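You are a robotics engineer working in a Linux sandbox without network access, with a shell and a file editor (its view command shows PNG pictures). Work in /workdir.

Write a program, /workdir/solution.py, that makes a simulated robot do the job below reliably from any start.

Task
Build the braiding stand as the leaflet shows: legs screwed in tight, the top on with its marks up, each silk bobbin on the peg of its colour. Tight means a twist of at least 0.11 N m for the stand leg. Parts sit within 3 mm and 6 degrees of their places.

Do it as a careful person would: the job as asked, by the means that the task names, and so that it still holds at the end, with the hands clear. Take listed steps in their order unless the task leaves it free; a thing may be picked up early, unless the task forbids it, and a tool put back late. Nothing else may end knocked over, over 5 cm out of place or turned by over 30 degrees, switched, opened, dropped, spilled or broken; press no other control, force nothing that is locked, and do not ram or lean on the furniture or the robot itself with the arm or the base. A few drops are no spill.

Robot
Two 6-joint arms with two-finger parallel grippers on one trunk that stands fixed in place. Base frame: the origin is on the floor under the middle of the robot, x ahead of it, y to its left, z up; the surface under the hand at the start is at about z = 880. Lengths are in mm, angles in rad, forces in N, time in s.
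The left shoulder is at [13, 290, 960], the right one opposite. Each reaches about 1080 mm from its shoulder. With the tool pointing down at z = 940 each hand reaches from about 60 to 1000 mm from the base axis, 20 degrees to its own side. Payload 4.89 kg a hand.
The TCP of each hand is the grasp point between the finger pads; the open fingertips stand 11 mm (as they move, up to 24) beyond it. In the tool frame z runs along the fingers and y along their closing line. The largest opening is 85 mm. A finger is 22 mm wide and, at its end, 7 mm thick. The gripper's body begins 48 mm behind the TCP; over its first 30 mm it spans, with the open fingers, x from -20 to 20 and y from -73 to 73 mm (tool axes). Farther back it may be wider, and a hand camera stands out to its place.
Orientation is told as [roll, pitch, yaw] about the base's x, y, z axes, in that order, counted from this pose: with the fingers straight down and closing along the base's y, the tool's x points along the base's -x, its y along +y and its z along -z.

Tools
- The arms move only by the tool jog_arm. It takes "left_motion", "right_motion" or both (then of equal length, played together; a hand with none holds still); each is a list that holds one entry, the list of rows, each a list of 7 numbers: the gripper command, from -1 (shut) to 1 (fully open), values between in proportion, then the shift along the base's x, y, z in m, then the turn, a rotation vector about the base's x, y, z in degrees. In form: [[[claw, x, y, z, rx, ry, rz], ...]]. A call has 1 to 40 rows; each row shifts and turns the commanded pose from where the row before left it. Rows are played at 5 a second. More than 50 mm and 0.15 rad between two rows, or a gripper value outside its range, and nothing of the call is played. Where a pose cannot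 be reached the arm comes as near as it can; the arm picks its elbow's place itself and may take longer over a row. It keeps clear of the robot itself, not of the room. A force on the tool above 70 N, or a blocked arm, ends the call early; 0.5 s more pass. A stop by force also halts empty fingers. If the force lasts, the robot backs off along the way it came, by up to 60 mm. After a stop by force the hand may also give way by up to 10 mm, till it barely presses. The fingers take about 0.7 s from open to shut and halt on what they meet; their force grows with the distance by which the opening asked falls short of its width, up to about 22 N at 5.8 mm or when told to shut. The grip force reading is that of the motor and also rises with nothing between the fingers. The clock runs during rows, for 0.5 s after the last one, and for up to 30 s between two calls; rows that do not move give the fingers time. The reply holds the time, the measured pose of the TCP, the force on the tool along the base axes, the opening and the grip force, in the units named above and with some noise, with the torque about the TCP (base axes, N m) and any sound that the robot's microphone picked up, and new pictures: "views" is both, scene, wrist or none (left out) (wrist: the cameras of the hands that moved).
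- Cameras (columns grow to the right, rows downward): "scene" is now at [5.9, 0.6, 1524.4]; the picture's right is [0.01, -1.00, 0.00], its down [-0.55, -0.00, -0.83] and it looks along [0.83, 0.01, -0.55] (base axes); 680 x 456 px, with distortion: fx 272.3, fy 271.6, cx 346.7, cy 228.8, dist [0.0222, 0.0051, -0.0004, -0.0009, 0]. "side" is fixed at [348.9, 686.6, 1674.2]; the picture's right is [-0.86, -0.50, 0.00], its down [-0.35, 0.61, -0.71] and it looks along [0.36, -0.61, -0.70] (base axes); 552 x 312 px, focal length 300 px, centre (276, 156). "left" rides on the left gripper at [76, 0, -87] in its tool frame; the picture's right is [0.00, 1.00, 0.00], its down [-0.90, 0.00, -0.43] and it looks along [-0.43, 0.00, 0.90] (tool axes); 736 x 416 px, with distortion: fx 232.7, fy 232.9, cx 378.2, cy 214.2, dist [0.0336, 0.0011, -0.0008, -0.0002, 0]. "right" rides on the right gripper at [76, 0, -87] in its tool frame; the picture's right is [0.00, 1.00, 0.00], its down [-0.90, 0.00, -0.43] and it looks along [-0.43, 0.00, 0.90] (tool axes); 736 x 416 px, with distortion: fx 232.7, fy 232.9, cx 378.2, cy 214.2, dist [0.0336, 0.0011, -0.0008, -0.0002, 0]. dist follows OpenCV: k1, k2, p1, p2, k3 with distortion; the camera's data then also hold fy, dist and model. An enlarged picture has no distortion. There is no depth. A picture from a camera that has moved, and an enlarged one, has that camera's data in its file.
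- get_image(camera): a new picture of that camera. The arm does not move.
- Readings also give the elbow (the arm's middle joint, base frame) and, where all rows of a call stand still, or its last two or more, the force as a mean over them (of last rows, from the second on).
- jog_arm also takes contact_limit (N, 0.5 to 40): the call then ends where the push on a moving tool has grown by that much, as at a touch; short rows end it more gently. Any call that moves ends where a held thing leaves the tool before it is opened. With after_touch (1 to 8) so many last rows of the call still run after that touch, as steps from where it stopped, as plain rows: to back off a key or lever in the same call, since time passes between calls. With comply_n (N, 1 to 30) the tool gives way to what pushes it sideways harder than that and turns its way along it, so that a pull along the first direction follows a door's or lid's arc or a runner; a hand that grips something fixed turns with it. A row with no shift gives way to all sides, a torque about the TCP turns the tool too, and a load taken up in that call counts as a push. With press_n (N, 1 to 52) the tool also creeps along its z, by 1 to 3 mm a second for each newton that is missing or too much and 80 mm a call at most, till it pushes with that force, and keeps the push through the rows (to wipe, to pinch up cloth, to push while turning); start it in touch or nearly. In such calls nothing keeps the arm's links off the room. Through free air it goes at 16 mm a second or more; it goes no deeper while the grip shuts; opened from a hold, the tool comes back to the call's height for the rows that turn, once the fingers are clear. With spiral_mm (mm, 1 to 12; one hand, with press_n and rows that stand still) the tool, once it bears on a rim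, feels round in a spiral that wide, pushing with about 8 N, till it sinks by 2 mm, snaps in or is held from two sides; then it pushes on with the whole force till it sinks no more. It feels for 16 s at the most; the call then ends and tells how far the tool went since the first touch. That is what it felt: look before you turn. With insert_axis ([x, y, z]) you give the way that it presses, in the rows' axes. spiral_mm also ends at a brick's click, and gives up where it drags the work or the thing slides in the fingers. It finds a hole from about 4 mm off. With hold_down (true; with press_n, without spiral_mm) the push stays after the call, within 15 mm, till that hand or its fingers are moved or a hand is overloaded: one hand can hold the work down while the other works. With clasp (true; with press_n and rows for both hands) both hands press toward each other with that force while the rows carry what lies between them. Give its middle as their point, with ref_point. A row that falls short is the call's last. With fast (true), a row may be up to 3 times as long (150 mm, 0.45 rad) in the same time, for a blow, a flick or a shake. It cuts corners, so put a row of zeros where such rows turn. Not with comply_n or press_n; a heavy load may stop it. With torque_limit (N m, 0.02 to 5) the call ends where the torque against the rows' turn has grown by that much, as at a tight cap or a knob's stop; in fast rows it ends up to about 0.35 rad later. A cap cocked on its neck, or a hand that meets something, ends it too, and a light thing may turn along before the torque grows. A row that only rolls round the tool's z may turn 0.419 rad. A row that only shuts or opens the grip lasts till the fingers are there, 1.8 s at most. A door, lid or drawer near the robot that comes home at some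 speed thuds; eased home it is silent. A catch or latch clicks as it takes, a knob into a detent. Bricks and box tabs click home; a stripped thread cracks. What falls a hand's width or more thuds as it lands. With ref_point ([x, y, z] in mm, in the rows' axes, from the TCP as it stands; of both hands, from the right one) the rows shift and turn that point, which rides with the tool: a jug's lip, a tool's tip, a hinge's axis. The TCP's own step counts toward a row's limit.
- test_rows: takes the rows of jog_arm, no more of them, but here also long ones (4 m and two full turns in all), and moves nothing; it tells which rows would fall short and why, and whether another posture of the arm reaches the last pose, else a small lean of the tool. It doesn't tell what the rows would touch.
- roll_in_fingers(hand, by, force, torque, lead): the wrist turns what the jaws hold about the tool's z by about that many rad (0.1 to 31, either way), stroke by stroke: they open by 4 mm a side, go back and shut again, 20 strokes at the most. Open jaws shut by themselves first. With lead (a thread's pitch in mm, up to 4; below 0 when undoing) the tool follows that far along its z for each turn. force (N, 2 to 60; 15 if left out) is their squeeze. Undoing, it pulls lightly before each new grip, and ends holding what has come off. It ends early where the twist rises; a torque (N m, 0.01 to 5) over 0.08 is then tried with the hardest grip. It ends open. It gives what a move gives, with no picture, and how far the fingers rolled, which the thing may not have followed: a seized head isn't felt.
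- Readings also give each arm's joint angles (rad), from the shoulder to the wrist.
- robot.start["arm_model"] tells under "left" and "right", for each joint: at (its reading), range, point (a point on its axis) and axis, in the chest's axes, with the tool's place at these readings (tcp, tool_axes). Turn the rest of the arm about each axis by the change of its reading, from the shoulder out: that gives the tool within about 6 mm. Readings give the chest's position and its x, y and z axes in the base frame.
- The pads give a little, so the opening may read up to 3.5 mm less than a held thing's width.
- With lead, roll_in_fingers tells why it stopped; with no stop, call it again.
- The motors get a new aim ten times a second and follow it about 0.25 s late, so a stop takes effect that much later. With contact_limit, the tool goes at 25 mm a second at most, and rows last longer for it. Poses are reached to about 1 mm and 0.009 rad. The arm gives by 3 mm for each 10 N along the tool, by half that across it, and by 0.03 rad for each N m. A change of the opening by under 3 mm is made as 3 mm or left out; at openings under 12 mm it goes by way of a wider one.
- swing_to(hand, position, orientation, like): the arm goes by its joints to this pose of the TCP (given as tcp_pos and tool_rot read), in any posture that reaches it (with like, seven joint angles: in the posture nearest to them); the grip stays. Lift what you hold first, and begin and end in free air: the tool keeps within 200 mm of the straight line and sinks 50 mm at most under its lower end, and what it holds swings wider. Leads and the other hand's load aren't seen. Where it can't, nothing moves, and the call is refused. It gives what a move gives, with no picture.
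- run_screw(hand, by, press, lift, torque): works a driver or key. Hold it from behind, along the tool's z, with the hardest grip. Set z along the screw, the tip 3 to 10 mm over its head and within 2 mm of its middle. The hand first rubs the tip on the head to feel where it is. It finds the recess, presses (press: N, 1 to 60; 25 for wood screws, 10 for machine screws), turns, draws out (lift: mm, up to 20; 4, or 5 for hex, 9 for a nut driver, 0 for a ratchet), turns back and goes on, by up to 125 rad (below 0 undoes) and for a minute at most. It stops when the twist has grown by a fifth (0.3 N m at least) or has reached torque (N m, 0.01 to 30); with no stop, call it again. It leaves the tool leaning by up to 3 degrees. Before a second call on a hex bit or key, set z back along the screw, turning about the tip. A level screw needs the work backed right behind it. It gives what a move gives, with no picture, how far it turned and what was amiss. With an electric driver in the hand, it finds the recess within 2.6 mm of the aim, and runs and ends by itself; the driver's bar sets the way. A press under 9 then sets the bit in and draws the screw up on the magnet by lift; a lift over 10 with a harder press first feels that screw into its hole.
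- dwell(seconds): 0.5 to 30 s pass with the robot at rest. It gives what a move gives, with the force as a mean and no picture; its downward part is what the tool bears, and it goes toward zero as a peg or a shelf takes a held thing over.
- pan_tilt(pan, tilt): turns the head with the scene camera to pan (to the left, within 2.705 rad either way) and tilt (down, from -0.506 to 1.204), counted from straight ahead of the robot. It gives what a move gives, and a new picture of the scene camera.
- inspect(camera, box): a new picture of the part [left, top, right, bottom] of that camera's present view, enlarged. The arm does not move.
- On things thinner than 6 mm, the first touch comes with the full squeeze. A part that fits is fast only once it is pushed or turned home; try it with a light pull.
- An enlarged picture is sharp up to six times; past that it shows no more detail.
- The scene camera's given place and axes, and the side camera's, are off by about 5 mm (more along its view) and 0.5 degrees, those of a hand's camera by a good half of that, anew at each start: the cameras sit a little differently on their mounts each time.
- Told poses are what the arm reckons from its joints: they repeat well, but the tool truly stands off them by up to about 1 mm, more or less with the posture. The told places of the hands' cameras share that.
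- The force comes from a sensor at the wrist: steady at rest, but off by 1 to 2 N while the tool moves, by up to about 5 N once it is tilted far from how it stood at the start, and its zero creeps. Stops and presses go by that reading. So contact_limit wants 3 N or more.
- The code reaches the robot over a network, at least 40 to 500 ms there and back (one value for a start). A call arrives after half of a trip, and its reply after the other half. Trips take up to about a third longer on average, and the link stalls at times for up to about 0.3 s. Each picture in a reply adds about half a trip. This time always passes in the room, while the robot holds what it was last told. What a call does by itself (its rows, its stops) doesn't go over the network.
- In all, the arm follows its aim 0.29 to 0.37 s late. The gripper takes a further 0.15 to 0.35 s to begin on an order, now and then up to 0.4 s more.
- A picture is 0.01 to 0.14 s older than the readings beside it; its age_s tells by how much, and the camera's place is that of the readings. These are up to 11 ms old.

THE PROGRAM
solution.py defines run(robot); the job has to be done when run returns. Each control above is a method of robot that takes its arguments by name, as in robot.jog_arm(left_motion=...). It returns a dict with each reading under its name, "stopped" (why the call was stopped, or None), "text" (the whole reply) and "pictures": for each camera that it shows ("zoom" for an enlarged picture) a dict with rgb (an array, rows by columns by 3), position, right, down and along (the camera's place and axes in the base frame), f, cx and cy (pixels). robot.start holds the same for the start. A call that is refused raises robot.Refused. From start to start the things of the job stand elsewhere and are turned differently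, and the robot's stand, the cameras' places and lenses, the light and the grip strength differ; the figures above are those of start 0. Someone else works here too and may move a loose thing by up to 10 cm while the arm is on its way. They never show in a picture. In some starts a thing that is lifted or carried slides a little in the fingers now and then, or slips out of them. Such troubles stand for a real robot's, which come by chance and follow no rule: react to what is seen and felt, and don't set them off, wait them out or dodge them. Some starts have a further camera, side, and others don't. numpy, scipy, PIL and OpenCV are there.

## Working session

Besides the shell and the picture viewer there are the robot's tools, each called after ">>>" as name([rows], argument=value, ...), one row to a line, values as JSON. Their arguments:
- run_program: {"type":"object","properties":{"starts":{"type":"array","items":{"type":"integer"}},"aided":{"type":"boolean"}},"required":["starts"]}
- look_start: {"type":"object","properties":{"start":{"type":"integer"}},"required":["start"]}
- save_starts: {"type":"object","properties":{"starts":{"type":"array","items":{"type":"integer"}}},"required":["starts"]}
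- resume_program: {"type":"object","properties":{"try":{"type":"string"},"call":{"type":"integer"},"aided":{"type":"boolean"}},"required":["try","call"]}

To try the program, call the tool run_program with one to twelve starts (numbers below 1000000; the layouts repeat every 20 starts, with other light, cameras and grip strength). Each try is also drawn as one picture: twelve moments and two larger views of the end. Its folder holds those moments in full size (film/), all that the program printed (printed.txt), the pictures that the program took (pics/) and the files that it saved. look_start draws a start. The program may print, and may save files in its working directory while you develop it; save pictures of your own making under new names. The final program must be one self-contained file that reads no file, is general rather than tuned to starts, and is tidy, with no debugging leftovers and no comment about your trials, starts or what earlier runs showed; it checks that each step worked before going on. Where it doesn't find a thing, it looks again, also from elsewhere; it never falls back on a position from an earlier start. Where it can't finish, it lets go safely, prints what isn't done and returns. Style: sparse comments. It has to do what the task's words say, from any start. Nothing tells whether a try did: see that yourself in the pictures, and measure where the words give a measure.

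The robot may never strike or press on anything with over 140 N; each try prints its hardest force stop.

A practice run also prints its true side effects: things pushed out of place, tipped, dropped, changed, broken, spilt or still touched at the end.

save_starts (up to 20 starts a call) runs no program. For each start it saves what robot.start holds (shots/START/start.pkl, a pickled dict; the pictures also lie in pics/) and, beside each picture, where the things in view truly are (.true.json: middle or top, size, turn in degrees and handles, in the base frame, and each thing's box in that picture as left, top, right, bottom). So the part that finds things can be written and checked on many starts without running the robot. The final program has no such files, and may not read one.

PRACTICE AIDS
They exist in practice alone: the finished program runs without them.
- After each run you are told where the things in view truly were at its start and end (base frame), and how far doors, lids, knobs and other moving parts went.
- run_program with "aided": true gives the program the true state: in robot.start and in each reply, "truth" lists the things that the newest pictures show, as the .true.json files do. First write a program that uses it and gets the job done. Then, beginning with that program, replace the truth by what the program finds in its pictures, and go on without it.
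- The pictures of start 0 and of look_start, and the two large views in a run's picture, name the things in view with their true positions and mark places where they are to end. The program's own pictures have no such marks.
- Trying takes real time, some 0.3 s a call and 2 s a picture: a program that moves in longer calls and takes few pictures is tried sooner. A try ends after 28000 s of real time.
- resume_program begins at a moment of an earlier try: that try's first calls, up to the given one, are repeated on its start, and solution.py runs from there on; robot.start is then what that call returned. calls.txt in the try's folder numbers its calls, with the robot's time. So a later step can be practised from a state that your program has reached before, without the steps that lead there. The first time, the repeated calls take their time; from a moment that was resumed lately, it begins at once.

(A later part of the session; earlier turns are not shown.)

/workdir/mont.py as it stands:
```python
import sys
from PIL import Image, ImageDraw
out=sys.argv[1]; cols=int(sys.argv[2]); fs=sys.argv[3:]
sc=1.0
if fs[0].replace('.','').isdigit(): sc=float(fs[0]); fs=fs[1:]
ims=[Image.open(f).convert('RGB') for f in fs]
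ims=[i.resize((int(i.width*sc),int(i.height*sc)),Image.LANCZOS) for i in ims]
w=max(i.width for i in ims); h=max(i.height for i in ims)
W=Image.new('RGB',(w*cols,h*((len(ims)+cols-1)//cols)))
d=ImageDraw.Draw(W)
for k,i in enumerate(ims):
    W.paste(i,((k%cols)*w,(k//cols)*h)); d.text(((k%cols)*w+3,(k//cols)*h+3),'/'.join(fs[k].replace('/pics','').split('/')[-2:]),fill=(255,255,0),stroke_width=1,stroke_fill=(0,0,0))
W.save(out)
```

View /workdir/v/a.png

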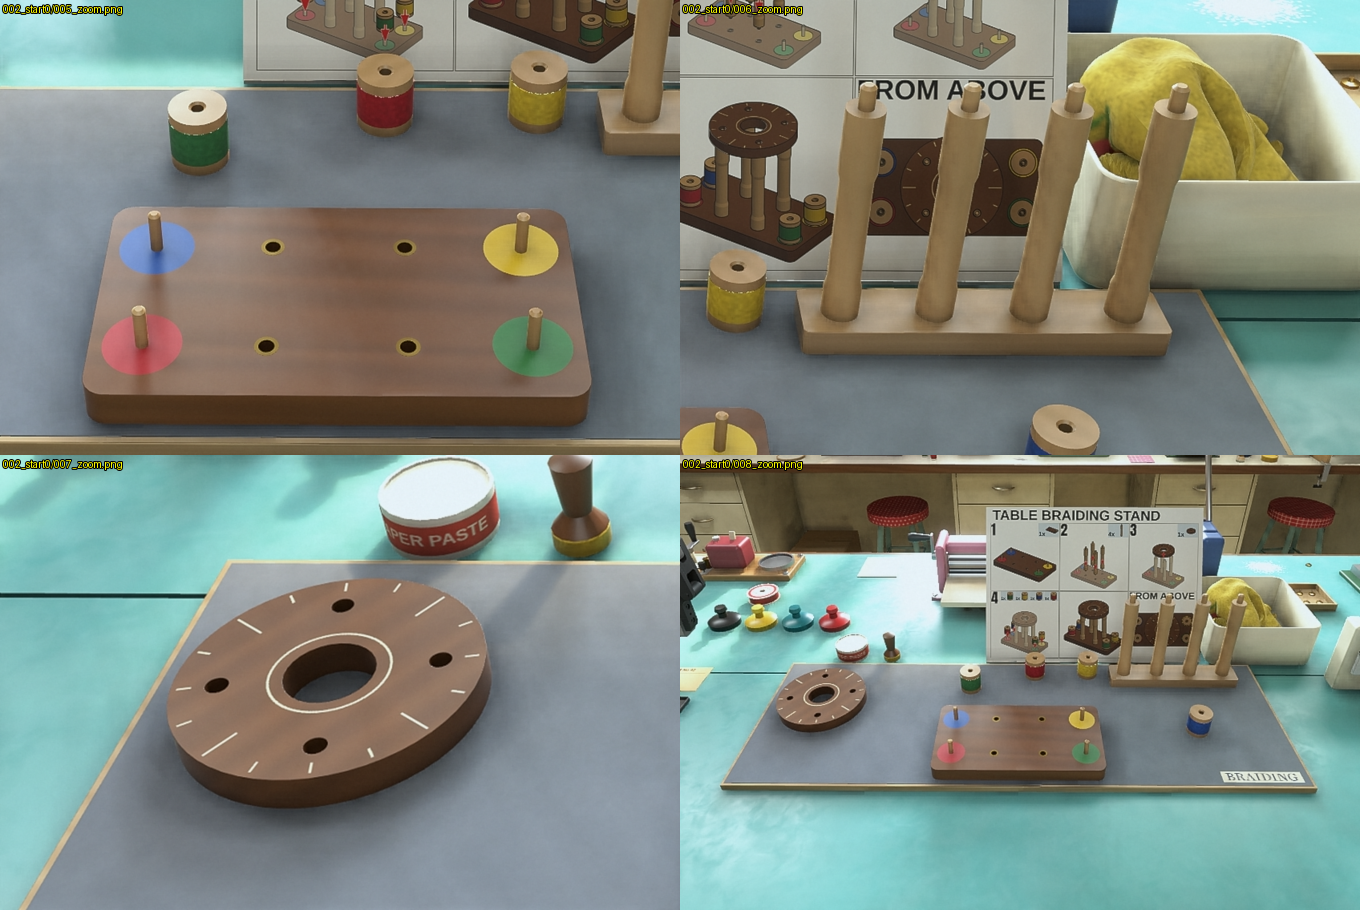

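View /workdir/v/b.png

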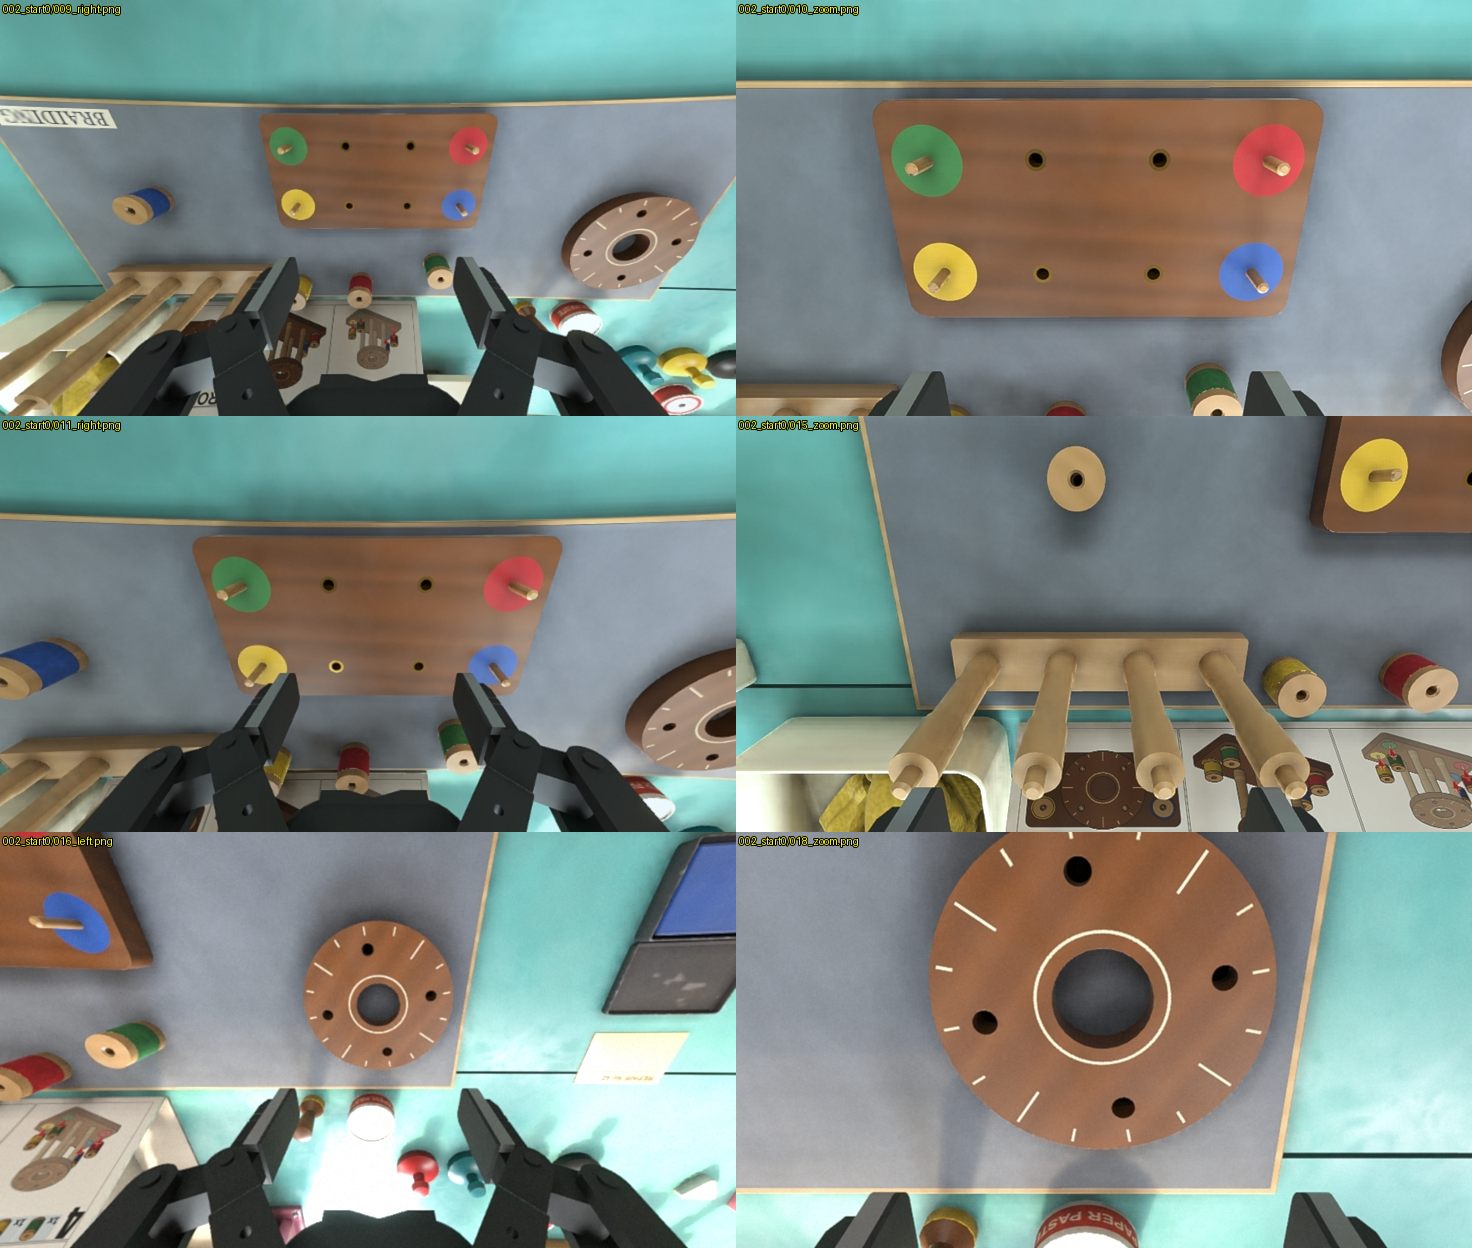

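```bash
cd /workdir; cat > dev.py <<'E'
import numpy as np, json, cv2
from PIL import Image
def load(f):
    f=f[:-4] if f.endswith('.png') else f
    d=json.load(open(f+'.json'))
    p={k:(np.array(v,float) if isinstance(v,list) else v) for k,v in d.items()}
    p['rgb']=np.array(Image.open(f+'.png').convert('RGB'))
    return p
def ray(p,u,v):
    K=np.array([[p['f'],0,p['cx']],[0,p.get('fy',p['f']),p['cy']],[0,0,1]])
    x,y=cv2.undistortPoints(np.array([[[u,v]]],float),K,p.get('dist',np.zeros(5)))[0,0]
    d=p['right']*x+p['down']*y+p['along']
    return d/np.linalg.norm(d)
def onz(p,u,v,z):
    d=ray(p,u,v); return p['position']+d*(z-p['position'][2])/d[2]
def tri(obs):
    A=np.zeros((3,3));b=np.zeros(3)
    for p,u,v in obs:
        d=ray(p,u,v);M=np.eye(3)-np.outer(d,d);A+=M;b+=M@p['position']
    return np.linalg.solve(A,b)
E
python3 -c "
from dev import *
np.set_printoptions(precision=1,suppress=True)
P='runs/002_start0/pics/'
a=load(P+'010_zoom');b=load(P+'011_right');c=load(P+'005_zoom')
for z in (912,914,916):
  print(z,[onz(a,u-736,v,z) for u,v in [(1036,159),(1160,159),(1043,274),(1154,274),(927,160),(1269,160),(945,271),(1251,271)]])
  print([onz(b,u,v-416,z) for u,v in [(328,584),(426,584),(336,666),(419,666)]])
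t=load(P+'018_zoom')
print([onz(t,u-736,v-832,910) for u,v in [(1077,871),(1225,977),(1123,1107),(985,1022),(1102,997),(1051,997),(1153,997),(1034,997),(1063,871),(1091,871),(930,985),(1277,985)]])
print(json.load(open(P+'018_zoom.json')))
"

```

```text
912 [array([569.5, -22.5, 912. ]), array([569.4,  51.7, 912. ]), array([644.5, -22.4, 912. ]), array([644.4,  52.1, 912. ]), array([570.2, -87.9, 912. ]), array([569.9, 117. , 912. ]), array([642.4, -87.8, 912. ]), array([642.1, 116.8, 912. ])]
[array([569.8, -23.1, 912. ]), array([569.7,  51.2, 912. ]), array([644.2, -22.8, 912. ]), array([644.1,  51.7, 912. ])]
914 [array([569.2, -22.3, 914. ]), array([569.1,  51.4, 914. ]), array([643.6, -22.1, 914. ]), array([643.5,  51.8, 914. ]), array([569.9, -87.1, 914. ]), array([569.6, 116.3, 914. ]), array([641.6, -87.1, 914. ]), array([641.2, 116.1, 914. ])]
[array([569.3, -22.7, 914. ]), array([569.2,  50.8, 914. ]), array([642.8, -22.4, 914. ]), array([642.7,  51.3, 914. ])]
916 [array([568.9, -22. , 916. ]), array([568.8,  51.2, 916. ]), array([642.8, -21.8, 916. ]), array([642.6,  51.6, 916. ]), array([569.6, -86.4, 916. ]), array([569.2, 115.5, 916. ]), array([640.7, -86.3, 916. ]), array([640.4, 115.4, 916. ])]
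[array([568.8, -22.3, 916. ]), array([568.6,  50.4, 916. ]), array([641.5, -21.9, 916. ]), array([641.4,  50.9, 916. ])]
[array([655.5, 350.3, 910. ]), array([696.5, 411.8, 910. ]), array([757.6, 370.4, 910. ]), array([716.4, 309.4, 910. ]), array([705.2, 360.2, 910. ]), array([705.3, 338.5, 910. ]), array([705.1, 382. , 910. ]), array([705.3, 331.3, 910. ]), array([655.6, 344.9, 910. ]), array([655.5, 355.7, 910. ]), array([700.3, 287.7, 910. ]), array([699.8, 434.1, 910. ])]
{'position': [643.9, 358.7, 1136.5], 'right': [-0.0037, 1.0, 0.0016], 'down': [0.9033, 0.0026, 0.429], 'along': [0.429, 0.0031, -0.9033], 'f': 541.8, 'cx': 363.8, 'cy': 263.1, 'age_s': 0.139}
```

```bash
cd /workdir; cat > lib0.py <<'E'
import numpy as np, cv2, pickle
from scipy.spatial.transform import Rotation as Rot
np.set_printoptions(precision=2,suppress=True,linewidth=200)
R0=np.diag([-1.,1.,-1.])
def ori(yaw=0,pitch=0,roll=0):
    return Rot.from_euler('xyz',[roll,pitch,yaw],degrees=True).as_matrix()@R0
class Arm:
    def __init__(s,robot,name,st):
        s.robot=robot;s.name=name;s.claw=1.0;s.take(st)
    def take(s,r):
        n=s.name;s.r=r
        s.pos=np.array(r[n+'_tcp_pos'],float);s.R=Rot.from_euler('xyz',r[n+'_tool_rot']).as_matrix()@R0
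        s.force=np.array(r[n+'_force']);s.torque=np.array(r[n+'_torque']);s.width=r[n+'_grip_width'];s.gf=r[n+'_grip_force']
        return r
    def jog(s,rows,**kw):
        return s.take(s.robot.jog_arm(**{s.name+'_motion':[[[float(x) for x in r] for r in rows]]},**kw))
    def go(s,p,R=None,step=40,hold=0,**kw):
        d=np.array(p,float)-s.pos
        rv=np.zeros(3) if R is None else Rot.from_matrix(R@s.R.T).as_rotvec(degrees=True)
        n=max(1,int(np.ceil(max(np.linalg.norm(d)/step,np.linalg.norm(rv)/8))))
        rows=[[s.claw,*(d/n/1000),*(rv/n)]]*n+[[s.claw,0,0,0,0,0,0]]*hold
        while len(rows)>40:
            s.jog(rows[:40]);rows=rows[40:]
        return s.jog(rows,**kw)
    def grip(s,w,**kw):
        s.claw=max(-1,min(1,w/42.5-1))
        return s.jog([[s.claw,0,0,0,0,0,0]]*3,**kw)
    def show(s,tag=''):
        ex=[l for l in s.r['text'].split('\n') if not l.startswith(('left_','right_','chest','head','clock','left joints','right joints'))]
        print(tag,s.r.get('clock'),s.pos,s.r[s.name+'_tool_rot'],'F',s.force,'T',s.torque,'w',s.width,s.gf,'stop',s.r['stopped'],ex)
def zoom_at(robot,cam,pic,P,half):
    d=np.array(P,float)-pic['position'];z=d@pic['along']
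    u=pic['cx']+pic['f']*(d@pic['right'])/z;v=pic['cy']+pic['f']*(d@pic['down'])/z
    H,W=pic['rgb'].shape[:2]
    h=max(half*pic['f']/z,H/12);w=h*W/H
    u=min(max(u,w),W-w);v=min(max(v,h),H-h)
    return robot.inspect(camera=cam,box=[int(u-w),int(v-h),int(u+w),int(v+h)])
def tr(r,name):
    t=r.get('truth');t=t['things'] if isinstance(t,dict) else t
    return [(x['centre'],x['yaw'],x['tilt'],x['foot_top_z']) for x in t if x['name']==name]
E
cat lib0.py > solution.py; cat >> solution.py <<'E'
def run(robot):
    st=robot.start
    L=Arm(robot,'left',st);A=Arm(robot,'right',st)
    L.go([450,400,1225])
    print(type(st['truth']),str(st['truth'])[:500])
    for tgt in ([602,15,1100],[602,15,1100],[602,15,1100],[602.5,15,1100],[602.5,15.3,1100],[602.5,15.3,1100]):
        A.go(tgt,ori(),hold=2);A.show(str(tgt))
    for k in range(4):
        A.jog([[1,0.0002,0,0,0,0,0]]);A.show('+0.2')
    for k in range(2):
        A.jog([[1,0,0,0,0,0,0]]);A.show('0')
    A.go([602,15,1150]);A.grip(44)
    A.go([770,-175,1150],ori());A.go([770,-175,1100],ori(),hold=2,views='both');A.show()
    A.go([770,-175,1100],ori(),hold=2);A.show()
    A.go([770,-175,1045],ori(),step=20,hold=2,views='both');A.show()
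    A.go([770,-175,1045],ori(),step=20,hold=2);A.show()
    r=A.grip(0,views='both');A.show('grip');print(tr(r,'stand leg'))
    for z in (1048,1055,1065):
        A.go([770,-175,z],step=5,hold=2);A.show()
    r=A.go([770,-175,1100],step=20,hold=2,views='both');A.show();print(tr(r,'stand leg'))
    zoom_at(robot,'scene',r['pictures']['scene'],[770,-175,960],30)
    r=A.go([680,-175,1130],hold=2,views='both');A.show();print(tr(r,'stand leg'))
    zoom_at(robot,'right',r['pictures']['right'],[680,-175,1050],60)
    r=L.go([600,50,1020],ori(yaw=-90,pitch=-50),views='both');L.show()
    zoom_at(robot,'left',r['pictures']['left'],[680,-175,1050],90)
    zoom_at(robot,'left',r['pictures']['left'],[680,-175,990],20)
    zoom_at(robot,'left',r['pictures']['left'],[770,-235,1050],20)
    print(tr(r,'stand leg'))
E
```

```text
(no output)
```

>>> run_program(starts=[0], aided=true)

```text
start 0: the program ran to its end; ended at 44 s after 32 calls; force stops 0; side effects: braid leg0 is still touched; picture: runs/003_start0/film.png
truly, at the start (base frame, mm): round stand top middle [704.0, 359.0, 901.0], turned -34.0 degrees; silk bobbin middle [783.0, -13.0, 912.0], turned -179.0 degrees; silk bobbin middle [640.0, -279.0, 912.0], turned -85.0 degrees; silk bobbin middle [787.0, -111.0, 912.0], turned -89.0 degrees; silk bobbin middle [745.0, 103.0, 912.0], turned -61.0 degrees; stand leg middle [770.0, -175.0, 988.0], turned -90.0 degrees; stand leg middle [770.0, -235.0, 988.0], turned -90.0 degrees; stand leg middle [770.0, -295.0, 988.0], turned -90.0 degrees; stand leg middle [770.0, -355.0, 988.0], turned -90.0 degrees; braiding stand base middle [602.0, 15.0, 917.0], turned -90.0 degrees; braiding stand board middle [670.0, 15.0, 895.0], turned -90.0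 degrees
truly, at the end (base frame, mm): round stand top middle [704.0, 359.0, 901.0], turned -34.0 degrees; silk bobbin middle [783.0, -13.0, 912.0], turned -179.0 degrees; silk bobbin middle [640.0, -279.0, 912.0], turned -85.0 degrees; silk bobbin middle [787.0, -111.0, 912.0], turned -89.0 degrees; silk bobbin middle [745.0, 103.0, 912.0], turned -61.0 degrees; stand leg middle [680.0, -175.0, 1072.0], turned -90.0 degrees; stand leg middle [770.0, -235.0, 988.0], turned -90.0 degrees; stand leg middle [770.0, -295.0, 988.0], turned -90.0 degrees; stand leg middle [770.0, -355.0, 988.0], turned -90.0 degrees; braiding stand base middle [602.0, 15.0, 917.0], turned -90.0 degrees; braiding stand board middle [670.0, 15.0, 895.0], turned -90.0 degrees; leaflet middle [930.0, -128.0, 1013.0], turned -90.0 degrees; paste dauber middle [850.0, 270.0, 909.0], turned 90.0 degrees; packing table top center drawer middle [491.0, 0.0, 677.0], slid to 0.0 (shut 0.0, open 288.0); paste pot middle [860.0, 350.0, 894.0], turned -90.0 degrees; yellow t-shirt middle [939.0, -438.0, 918.0], its own corners (two of the hem, then the upper outer ends) [[857.0, -446.0, 886.0], [923.0, -433.0, 886.0], [987.0, -536.0, 886.0], [881.0, -370.0, 886.0]], the middle of its top edge [1019.0, -459.0, 886.0], 19% lying open
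truly, parts that move: packing table top center drawer slides from 0 (shut) to 288 (open) mm: 0 at the start, 0 to 0 on the way, 0 at the end
 1100.3] [0.0, 0.0, 0.0] F [-0.3 -0.5 -0.2] T [ 0.07 -0.04  0.  ] w 85.1 0.1 stop None []
+0.2 15.6 [ 602.4   15.7 1100.3] [0.0, 0.0, 0.0] F [-0.3 -0.2  0.1] T [ 0.03 -0.04  0.  ] w 85.1 0.2 stop None []
0 16.5 [ 602.4   15.7 1100.3] [0.0, 0.0, 0.0] F [-0.5 -0.6  0. ] T [ 0.06 -0.08  0.  ] w 85.1 0.0 stop None []
0 17.5 [ 602.4   15.7 1100.3] [0.0, 0.0, 0.0] F [-0.3 -0.3  0. ] T [ 0.04 -0.04  0.  ] w 85.1 0.0 stop None []
 24.4 [ 769.9 -175.  1100.2] [0.0, 0.0, 0.0] F [-0.1  0.  -0.2] T [ 0.   -0.01  0.  ] w 44.5 0.1 stop None []
 25.9 [ 769.9 -175.  1100.2] [0.0, 0.0, 0.0] F [ 0.   0.  -0.3] T [-0.01  0.01  0.  ] w 44.5 0.0 stop None []
 27.7 [ 770.2 -174.9 1044.3] [0.0, -0.002, 0.0] F [-0.4 -0.7  0.5] T [ 0.08 -0.06  0.  ] w 44.5 0.1 stop None []
 29.2 [ 769.9 -174.9 1045.5] [0.0, 0.0, 0.0] F [ 0.  -0.5  0.5] T [0.06 0.02 0.  ] w 44.5 0.1 stop None []
grip 31.0 [ 769.9 -174.9 1045.5] [0.0, 0.0, 0.0] F [-0.2 -0.5  0.5] T [ 0.05 -0.03  0.01] w 24.0 22.1 stop None []
[([770.0, -175.0, 988.0], -90.0, 0, [900.0, 1076.0]), ([770.0, -235.0, 988.0], -90.0, 0, [900.0, 1076.0]), ([770.0, -295.0, 988.0], -90.0, 0, [900.0, 1076.0]), ([770.0, -355.0, 988.0], -90.0, 0, [900.0, 1076.0])]
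 32.5 [ 770.  -175.1 1047.3] [0.0, 0.0, 0.0] F [ 0.  -0.4 -0.3] T [0.04 0.   0.  ] w 24.0 21.9 stop None []
 34.1 [ 770.1 -175.  1055.3] [0.0, 0.0, 0.0] F [-0.4  0.  -1.1] T [-0.01 -0.06 -0.01] w 24.0 21.9 stop None []
 35.7 [ 769.1 -175.1 1065.3] [0.0, 0.0, 0.0] F [ 0.2 -0.2 -1.2] T [ 0.01  0.04 -0.01] w 24.0 22.2 stop None []
 37.2 [ 770.1 -175.  1100.2] [0.0, 0.0, 0.0] F [ 0.3 -0.3 -0.8] T [0.03 0.05 0.01] w 24.0 21.4 stop None []
[([770.0, -175.0, 1043.0], -90.0, 0, [955.0, 1131.0]), ([770.0, -235.0, 988.0], -90.0, 0, [900.0, 1076.0]), ([770.0, -295.0, 988.0], -90.0, 0, [900.0, 1076.0]), ([770.0, -355.0, 988.0], -90.0, 0, [900.0, 1076.0])]
 39.4 [ 680.5 -175.4 1129.7] [0.0, 0.0, 0.0] F [ 0.  -0.2 -0.6] T [0.02 0.02 0.01] w 24.0 22.1 stop None []
[([681.0, -175.0, 1072.0], -90.0, 0, [984.0, 1160.0]), ([770.0, -235.0, 988.0], -90.0, 0, [900.0, 1076.0]), ([770.0, -295.0, 988.0], -90.0, 0, [900.0, 1076.0]), ([770.0, -355.0, 988.0], -90.0, 0, [900.0, 1076.0])]
 43.2 [ 600.7   49.7 1019.8] [0.002, -0.873, -1.572] F [-0.8  1.  -0.8] T [-0.09 -0.11  0.08] w 85.1 0.0 stop None []
[([680.0, -176.0, 1072.0], -90.0, 0, [984.0, 1161.0]), ([770.0, -235.0, 988.0], -90.0, 0, [900.0, 1076.0]), ([770.0, -295.0, 988.0], -90.0, 0, [900.0, 1076.0]), ([770.0, -355.0, 988.0], -90.0, 0, [900.0, 1076.0])]
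```

```bash
cd /workdir; sed -n 2,12p runs/003_start0/printed.txt; ls runs/003_start0/pics | grep png | tr '\n' ' '; P=runs/003_start0/pics; python3 mont.py v/a.png 2 $P/*zoom.png $(ls $P/*right.png | tail -1)
```

```text
[602, 15, 1100] 4.9 [ 602.5   15.4 1099.2] [0.0, 0.0, 0.0] F [ 0.3 -0.5  0. ] T [0.08 0.06 0.  ] w 85.1 0.0 stop None []
[602, 15, 1100] 6.3 [ 602.4   13.7 1100.5] [0.0, 0.0, 0.0] F [ 0.3 -0.1 -0.3] T [0.   0.05 0.  ] w 85.1 0.1 stop None []
[602, 15, 1100] 7.6 [ 601.6   16.  1100.2] [0.0, 0.0, 0.0] F [ 0.1 -0.6 -0.1] T [0.09 0.03 0.  ] w 85.1 0.0 stop None []
[602.5, 15, 1100] 9.0 [ 602.7   14.8 1099.4] [0.0, 0.0, 0.0] F [-0.2 -0.3  0. ] T [ 0.03 -0.03  0.  ] w 85.1 0.2 stop None []
[602.5, 15.3, 1100] 10.4 [ 602.6   14.9 1100.2] [0.0, 0.0, 0.0] F [ 0.2 -0.2  0.1] T [0.02 0.03 0.  ] w 85.1 0.1 stop None []
[602.5, 15.3, 1100] 11.7 [ 602.4   15.7 1100.2] [0.0, 0.0, 0.0] F [-0.1 -0.6 -0.1] T [ 0.08 -0.02  0.01] w 85.1 0.1 stop None []
+0.2 12.7 [ 602.4   15.7 1100.3] [0.0, 0.0, 0.0] F [-0.1 -0.5  0. ] T [ 0.06 -0.02  0.  ] w 85.1 0.0 stop None []
+0.2 13.7 [ 602.4   15.7 1100.3] [0.0, 0.0, 0.0] F [-0.1 -0.5 -0.1] T [ 0.06 -0.03  0.  ] w 85.1 0.1 stop None []
+0.2 14.6 [ 602.4   15.7 1100.3] [0.0, 0.0, 0.0] F [-0.3 -0.5 -0.2] T [ 0.07 -0.04  0.  ] w 85.1 0.1 stop None []
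+0.2 15.6 [ 602.4   15.7 1100.3] [0.0, 0.0, 0.0] F [-0.3 -0.2  0.1] T [ 0.03 -0.04  0.  ] w 85.1 0.2 stop None []
0 16.5 [ 602.4   15.7 1100.3] [0.0, 0.0, 0.0] F [-0.5 -0.6  0. ] T [ 0.06 -0.08  0.  ] w 85.1 0.0 stop None []
000_left.png 000_right.png 000_scene.png 000_side.png 021_right.png 021_scene.png 023_right.png 023_scene.png 025_right.png 025_scene.png 029_right.png 029_scene.png 030_zoom.png 031_right.png 031_scene.png 032_zoom.png 033_left.png 033_scene.png 034_zoom.png 035_zoom.png 036_zoom.png 
```

View /workdir/v/a.png

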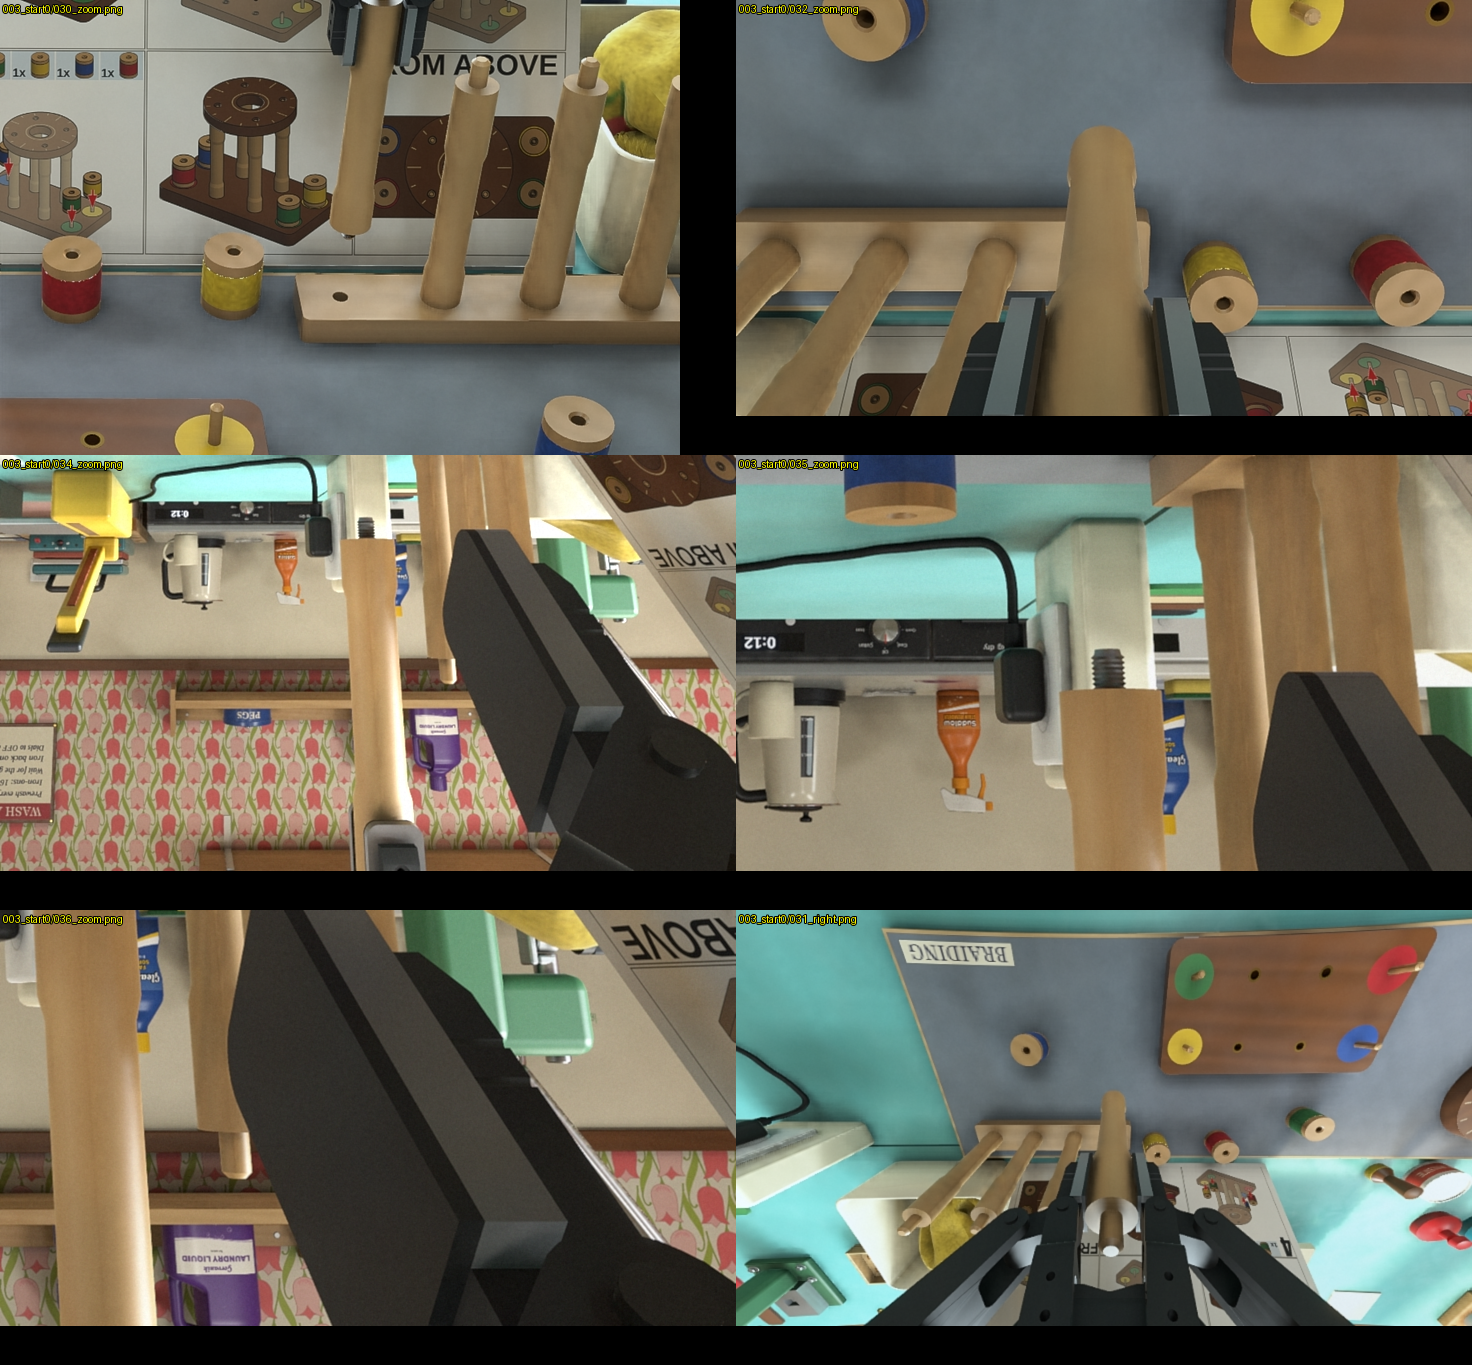

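```bash
cd /workdir; cat lib0.py > solution.py; cat >> solution.py <<'E'
def run(robot):
    st=robot.start
    L=Arm(robot,'left',st);A=Arm(robot,'right',st)
    L.go([450,400,1225])
    r=A.go([602,15,1000],ori(),hold=2,views='wrist')
    def shot(tag):
        z=robot.inspect(camera='right',box=[270,130,393,200])['pictures']['zoom']
        g=z['rgb'].astype(float).sum(2);g=cv2.GaussianBlur(g,(0,0),2)
        m=(g<g.min()+60).astype(np.uint8);n,l,s,c=cv2.connectedComponentsWithStats(m);k=1+np.argmax(s[1:,4]);u,v=c[k]
        d=z['right']*(u-z['cx'])/z['f']+z['down']*(v-z['cy'])/z['f']+z['along']
        P=z['position']+d*(912-z['position'][2])/d[2]
        print(tag,A.pos,A.r['right_joint angles'],z['position'],'px',c[k],'hole',P)
    shot('start')
    for ax in range(3):
        for k in range(8):
            row=[1,0,0,0,0,0,0];row[1+ax]=0.00025 if k<5 else -0.00025
            A.jog([row,[1,0,0,0,0,0,0]]);shot(f'{ax} {row[1+ax]}')
E
```

```text
(no output)
```

>>> run_program(starts=[0])

```text
start 0: the program ran to its end; ended at 40 s after 51 calls; force stops 0; side effects: none; picture: runs/004_start0/film.png
truly, at the start (base frame, mm): round stand top middle [704.0, 359.0, 901.0], turned -34.0 degrees; silk bobbin middle [783.0, -13.0, 912.0], turned -179.0 degrees; silk bobbin middle [640.0, -279.0, 912.0], turned -85.0 degrees; silk bobbin middle [787.0, -111.0, 912.0], turned -89.0 degrees; silk bobbin middle [745.0, 103.0, 912.0], turned -61.0 degrees; stand leg middle [770.0, -175.0, 988.0], turned -90.0 degrees; stand leg middle [770.0, -235.0, 988.0], turned -90.0 degrees; stand leg middle [770.0, -295.0, 988.0], turned -90.0 degrees; stand leg middle [770.0, -355.0, 988.0], turned -90.0 degrees; braiding stand base middle [602.0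, 15.0, 917.0], turned -90.0 degrees; braiding stand board middle [670.0, 15.0, 895.0], turned -90.0 degrees
truly, at the end (base frame, mm): round stand top middle [704.0, 359.0, 901.0], turned -34.0 degrees; silk bobbin middle [783.0, -13.0, 912.0], turned -179.0 degrees; silk bobbin middle [640.0, -279.0, 912.0], turned -85.0 degrees; silk bobbin middle [787.0, -111.0, 912.0], turned -89.0 degrees; silk bobbin middle [745.0, 103.0, 912.0], turned -61.0 degrees; stand leg middle [770.0, -175.0, 988.0], turned -90.0 degrees; stand leg middle [770.0, -235.0, 988.0], turned -90.0 degrees; stand leg middle [770.0, -295.0, 988.0], turned -90.0 degrees; stand leg middle [770.0, -355.0, 988.0], turned -90.0 degrees; braiding stand base middle [602.0, 15.0, 917.0], turned -90.0 degrees; braiding stand board middle [670.0, 15.0, 895.0], turned -90.0 degrees; packing table top center drawer middle [491.0, 0.0, 677.0], slid to 0.0 (shut 0.0, open 288.0); leaflet middle [930.0, -128.0, 1013.0], turned -90.0 degrees; paste dauber middle [850.0, 270.0, 909.0], turned 90.0 degrees; rubber stamp middle [470.0, 660.0, 919.0], turned -90.0 degrees; paste pot middle [860.0, 350.0, 894.0], turned -90.0 degrees
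truly, parts that move: packing table top center drawer slides from 0 (shut) to 288 (open) mm: 0 at the start, 0 to 0 on the way, 0 at the end
, 0.0, 1.312, 1.808, 1.571, 0.482] [ 526.6   15.6 1086.3] px [340.26 212.79] hole [569.63 -22.71 912.  ]
1 0.00025 [603.2  15.3 999.6] [0.482, 0.496, 0.0, 1.312, 1.808, 1.571, 0.482] [ 526.6   15.6 1086.3] px [340.55 212.07] hole [569.54 -22.66 912.  ]
1 0.00025 [603.2  15.4 999.7] [0.482, 0.496, 0.0, 1.312, 1.808, 1.571, 0.482] [ 526.6   15.6 1086.3] px [340.57 212.38] hole [569.57 -22.66 912.  ]
1 0.00025 [603.2  15.3 999.7] [0.482, 0.496, 0.0, 1.312, 1.808, 1.571, 0.482] [ 526.6   15.6 1086.3] px [340.9  211.79] hole [569.5  -22.62 912.  ]
1 0.00025 [603.2  15.4 999.6] [0.482, 0.496, 0.0, 1.312, 1.808, 1.571, 0.482] [ 526.6   15.6 1086.3] px [340.24 212.89] hole [569.62 -22.71 912.  ]
1 0.00025 [603.2  16.5 999.9] [0.483, 0.497, 0.0, 1.311, 1.808, 1.571, 0.483] [ 526.6   16.6 1086.4] px [331.75 214.22] hole [569.79 -22.83 912.  ]
1 -0.00025 [603.2  16.5 999.9] [0.483, 0.497, 0.0, 1.311, 1.808, 1.571, 0.483] [ 526.6   16.6 1086.4] px [332.93 211.96] hole [569.52 -22.65 912.  ]
1 -0.00025 [ 603.3   15.6 1000. ] [0.482, 0.496, 0.0, 1.312, 1.81, 1.571, 0.482] [ 526.7   15.6 1086.4] px [340.7  212.28] hole [569.65 -22.63 912.  ]
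1 -0.00025 [603.3  15.7 999.9] [0.482, 0.496, 0.0, 1.312, 1.81, 1.571, 0.482] [ 526.7   15.6 1086.4] px [340.26 212.55] hole [569.69 -22.71 912.  ]
2 0.00025 [603.3  15.7 999.9] [0.482, 0.496, 0.0, 1.312, 1.81, 1.571, 0.482] [ 526.7   15.6 1086.4] px [340.95 211.56] hole [569.56 -22.61 912.  ]
2 0.00025 [ 603.3   15.5 1000.8] [0.482, 0.496, 0.0, 1.311, 1.806, 1.571, 0.482] [ 526.5   15.5 1087.3] px [342.07 211.08] hole [569.55 -22.72 912.  ]
2 0.00025 [ 603.3   15.5 1000.7] [0.482, 0.496, 0.0, 1.311, 1.806, 1.571, 0.482] [ 526.5   15.5 1087.3] px [342.97 208.72] hole [569.24 -22.57 912.  ]
2 0.00025 [ 603.3   15.5 1000.7] [0.482, 0.496, 0.0, 1.311, 1.806, 1.571, 0.482] [ 526.5   15.5 1087.3] px [342.13 210.36] hole [569.45 -22.7  912.  ]
2 0.00025 [ 603.3   15.5 1000.7] [0.482, 0.496, 0.0, 1.311, 1.806, 1.571, 0.482] [ 526.5   15.5 1087.3] px [342.31 209.69] hole [569.37 -22.67 912.  ]
2 -0.00025 [ 603.3   15.5 1000.7] [0.482, 0.496, 0.0, 1.311, 1.806, 1.571, 0.482] [ 526.5   15.5 1087.3] px [342.34 210.04] hole [569.41 -22.67 912.  ]
2 -0.00025 [ 603.3   15.5 1000.7] [0.482, 0.496, 0.0, 1.311, 1.806, 1.571, 0.482] [ 526.5   15.5 1087.3] px [341.96 210.61] hole [569.49 -22.72 912.  ]
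2 -0.00025 [ 603.3   15.5 1000.7] [0.482, 0.496, 0.0, 1.311, 1.806, 1.571, 0.482] [ 526.5   15.5 1087.3] px [342.83 209.07] hole [569.29 -22.59 912.  ]
```

```bash
cd /workdir; cat $(ls -d runs/*|tail -1)/printed.txt
```

```text
start [602.4  16.  999.6] [0.483, 0.494, 0.0, 1.316, 1.81, 1.571, 0.482] [ 525.8   15.9 1086.3] px [340.54 219.9 ] hole [569.73 -22.33 912.  ]
0 0.00025 [602.4  15.7 999.6] [0.483, 0.494, 0.0, 1.316, 1.81, 1.571, 0.482] [ 525.8   15.9 1086.3] px [342.72 217.73] hole [569.43 -22.07 912.  ]
0 0.00025 [602.4  15.7 999.6] [0.483, 0.494, 0.0, 1.316, 1.81, 1.571, 0.482] [ 525.8   15.9 1086.3] px [341.41 219.79] hole [569.7  -22.26 912.  ]
0 0.00025 [603.2  15.3 999.5] [0.482, 0.496, 0.0, 1.312, 1.808, 1.571, 0.482] [ 526.6   15.6 1086.3] px [341.44 210.79] hole [569.35 -22.53 912.  ]
0 0.00025 [603.2  15.4 999.7] [0.482, 0.496, 0.0, 1.312, 1.808, 1.571, 0.482] [ 526.6   15.6 1086.3] px [341.16 211.47] hole [569.46 -22.58 912.  ]
0 0.00025 [603.2  15.4 999.6] [0.482, 0.496, 0.0, 1.312, 1.808, 1.571, 0.482] [ 526.6   15.6 1086.3] px [341.11 211.16] hole [569.42 -22.58 912.  ]
0 -0.00025 [603.2  15.3 999.6] [0.482, 0.496, 0.0, 1.312, 1.808, 1.571, 0.482] [ 526.6   15.6 1086.3] px [340.54 211.92] hole [569.52 -22.66 912.  ]
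0 -0.00025 [603.2  15.4 999.6] [0.482, 0.496, 0.0, 1.312, 1.808, 1.571, 0.482] [ 526.6   15.6 1086.3] px [340.93 211.47] hole [569.46 -22.61 912.  ]
0 -0.00025 [603.2  15.4 999.7] [0.482, 0.496, 0.0, 1.312, 1.808, 1.571, 0.482] [ 526.6   15.6 1086.3] px [340.26 212.79] hole [569.63 -22.71 912.  ]
1 0.00025 [603.2  15.3 999.6] [0.482, 0.496, 0.0, 1.312, 1.808, 1.571, 0.482] [ 526.6   15.6 1086.3] px [340.55 212.07] hole [569.54 -22.66 912.  ]
1 0.00025 [603.2  15.4 999.7] [0.482, 0.496, 0.0, 1.312, 1.808, 1.571, 0.482] [ 526.6   15.6 1086.3] px [340.57 212.38] hole [569.57 -22.66 912.  ]
1 0.00025 [603.2  15.3 999.7] [0.482, 0.496, 0.0, 1.312, 1.808, 1.571, 0.482] [ 526.6   15.6 1086.3] px [340.9  211.79] hole [569.5  -22.62 912.  ]
1 0.00025 [603.2  15.4 999.6] [0.482, 0.496, 0.0, 1.312, 1.808, 1.571, 0.482] [ 526.6   15.6 1086.3] px [340.24 212.89] hole [569.62 -22.71 912.  ]
1 0.00025 [603.2  16.5 999.9] [0.483, 0.497, 0.0, 1.311, 1.808, 1.571, 0.483] [ 526.6   16.6 1086.4] px [331.75 214.22] hole [569.79 -22.83 912.  ]
1 -0.00025 [603.2  16.5 999.9] [0.483, 0.497, 0.0, 1.311, 1.808, 1.571, 0.483] [ 526.6   16.6 1086.4] px [332.93 211.96] hole [569.52 -22.65 912.  ]
1 -0.00025 [ 603.3   15.6 1000. ] [0.482, 0.496, 0.0, 1.312, 1.81, 1.571, 0.482] [ 526.7   15.6 1086.4] px [340.7  212.28] hole [569.65 -22.63 912.  ]
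1 -0.00025 [603.3  15.7 999.9] [0.482, 0.496, 0.0, 1.312, 1.81, 1.571, 0.482] [ 526.7   15.6 1086.4] px [340.26 212.55] hole [569.69 -22.71 912.  ]
2 0.00025 [603.3  15.7 999.9] [0.482, 0.496, 0.0, 1.312, 1.81, 1.571, 0.482] [ 526.7   15.6 1086.4] px [340.95 211.56] hole [569.56 -22.61 912.  ]
2 0.00025 [ 603.3   15.5 1000.8] [0.482, 0.496, 0.0, 1.311, 1.806, 1.571, 0.482] [ 526.5   15.5 1087.3] px [342.07 211.08] hole [569.55 -22.72 912.  ]
2 0.00025 [ 603.3   15.5 1000.7] [0.482, 0.496, 0.0, 1.311, 1.806, 1.571, 0.482] [ 526.5   15.5 1087.3] px [342.97 208.72] hole [569.24 -22.57 912.  ]
2 0.00025 [ 603.3   15.5 1000.7] [0.482, 0.496, 0.0, 1.311, 1.806, 1.571, 0.482] [ 526.5   15.5 1087.3] px [342.13 210.36] hole [569.45 -22.7  912.  ]
2 0.00025 [ 603.3   15.5 1000.7] [0.482, 0.496, 0.0, 1.311, 1.806, 1.571, 0.482] [ 526.5   15.5 1087.3] px [342.31 209.69] hole [569.37 -22.67 912.  ]
2 -0.00025 [ 603.3   15.5 1000.7] [0.482, 0.496, 0.0, 1.311, 1.806, 1.571, 0.482] [ 526.5   15.5 1087.3] px [342.34 210.04] hole [569.41 -22.67 912.  ]
2 -0.00025 [ 603.3   15.5 1000.7] [0.482, 0.496, 0.0, 1.311, 1.806, 1.571, 0.482] [ 526.5   15.5 1087.3] px [341.96 210.61] hole [569.49 -22.72 912.  ]
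2 -0.00025 [ 603.3   15.5 1000.7] [0.482, 0.496, 0.0, 1.311, 1.806, 1.571, 0.482] [ 526.5   15.5 1087.3] px [342.83 209.07] hole [569.29 -22.59 912.  ]
```

```bash
cd /workdir; python3 - <<'E'
s=open('lib0.py').read()
s=s.replace("s.claw=1.0;s.take(st)","s.claw=1.0;s.take(st);s.cp=s.pos.copy();s.cR=s.R.copy()")
s=s.replace("""        return s.take(s.robot.jog_arm(**{s.name+'_motion':[[[float(x) for x in r] for r in rows]]},**kw))
""","""        r=s.take(s.robot.jog_arm(**{s.name+'_motion':[[[float(x) for x in r] for r in rows]]},**kw))
        for w in rows:
            s.cp=s.cp+np.array(w[1:4])*1000;s.cR=Rot.from_rotvec(w[4:],degrees=True).as_matrix()@s.cR
        if np.linalg.norm(s.cp-s.pos)>1.8 or r['stopped'] or set(kw)-{'views'}: s.sync()
        return r
    def sync(s):
        s.cp=s.pos.copy();s.cR=s.R.copy()
    def roll(s,**kw):
        r=s.take(s.robot.roll_in_fingers(hand=s.name,**kw));s.sync();s.claw=s.width/42.5-1;return r
""")
s=s.replace("d=np.array(p,float)-s.pos","d=np.array(p,float)-s.cp").replace("R@s.R.T","R@s.cR.T")
open('lib0.py','w').write(s)
E
cat lib0.py > solution.py; cat >> solution.py <<'E'
def run(robot):
    st=robot.start
    L=Arm(robot,'left',st);A=Arm(robot,'right',st)
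    L.go([450,400,1225])
    A.go([602,-175,1150]);A.grip(44)
    for i,(y,h,off) in enumerate([(-175,(639,52),(0,0)),(-235,(565,52),(2,-1.5))]):
        A.go([770,y,1120],ori());A.go([770,y,1045],step=20,hold=1)
        A.grip(0);A.show('grip')
        A.go([770,y,1110],step=20);
        A.go([h[0]+off[0],h[1]+off[1],1110]);r=A.go([h[0]+off[0],h[1]+off[1],1062],step=15,hold=2,views='wrist');A.show('above');print(tr(r,'stand leg'))
        zoom_at(robot,'right',r['pictures']['right'],[*h,920],30)
        r=A.jog([[A.claw,0,0,0,0,0,0]]*3,press_n=8,spiral_mm=4,views='wrist');A.show('spiral');print(tr(r,'stand leg'));print(r.keys())
        zoom_at(robot,'right',r['pictures']['right'],[*h,920],30)
        for k in range(4):
            r=A.roll(by=31,lead=1.5,torque=0.16,force=15);A.show('roll');print(r.keys())
            r=robot.get_image(camera='right');print(tr(r,'stand leg'))
            zoom_at(robot,'right',r['pictures']['right'],[*h,920],30)
            if 'twist' in A.r['text'] or 'torque' in A.r['text'].replace('_torque',''): break
        A.grip(44);A.go(A.pos+[0,0,80],step=20);A.show()
        r=A.go(A.pos+[0,-100,0],views='both');print(tr(r,'stand leg'))
E
```

```text
(no output)
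```

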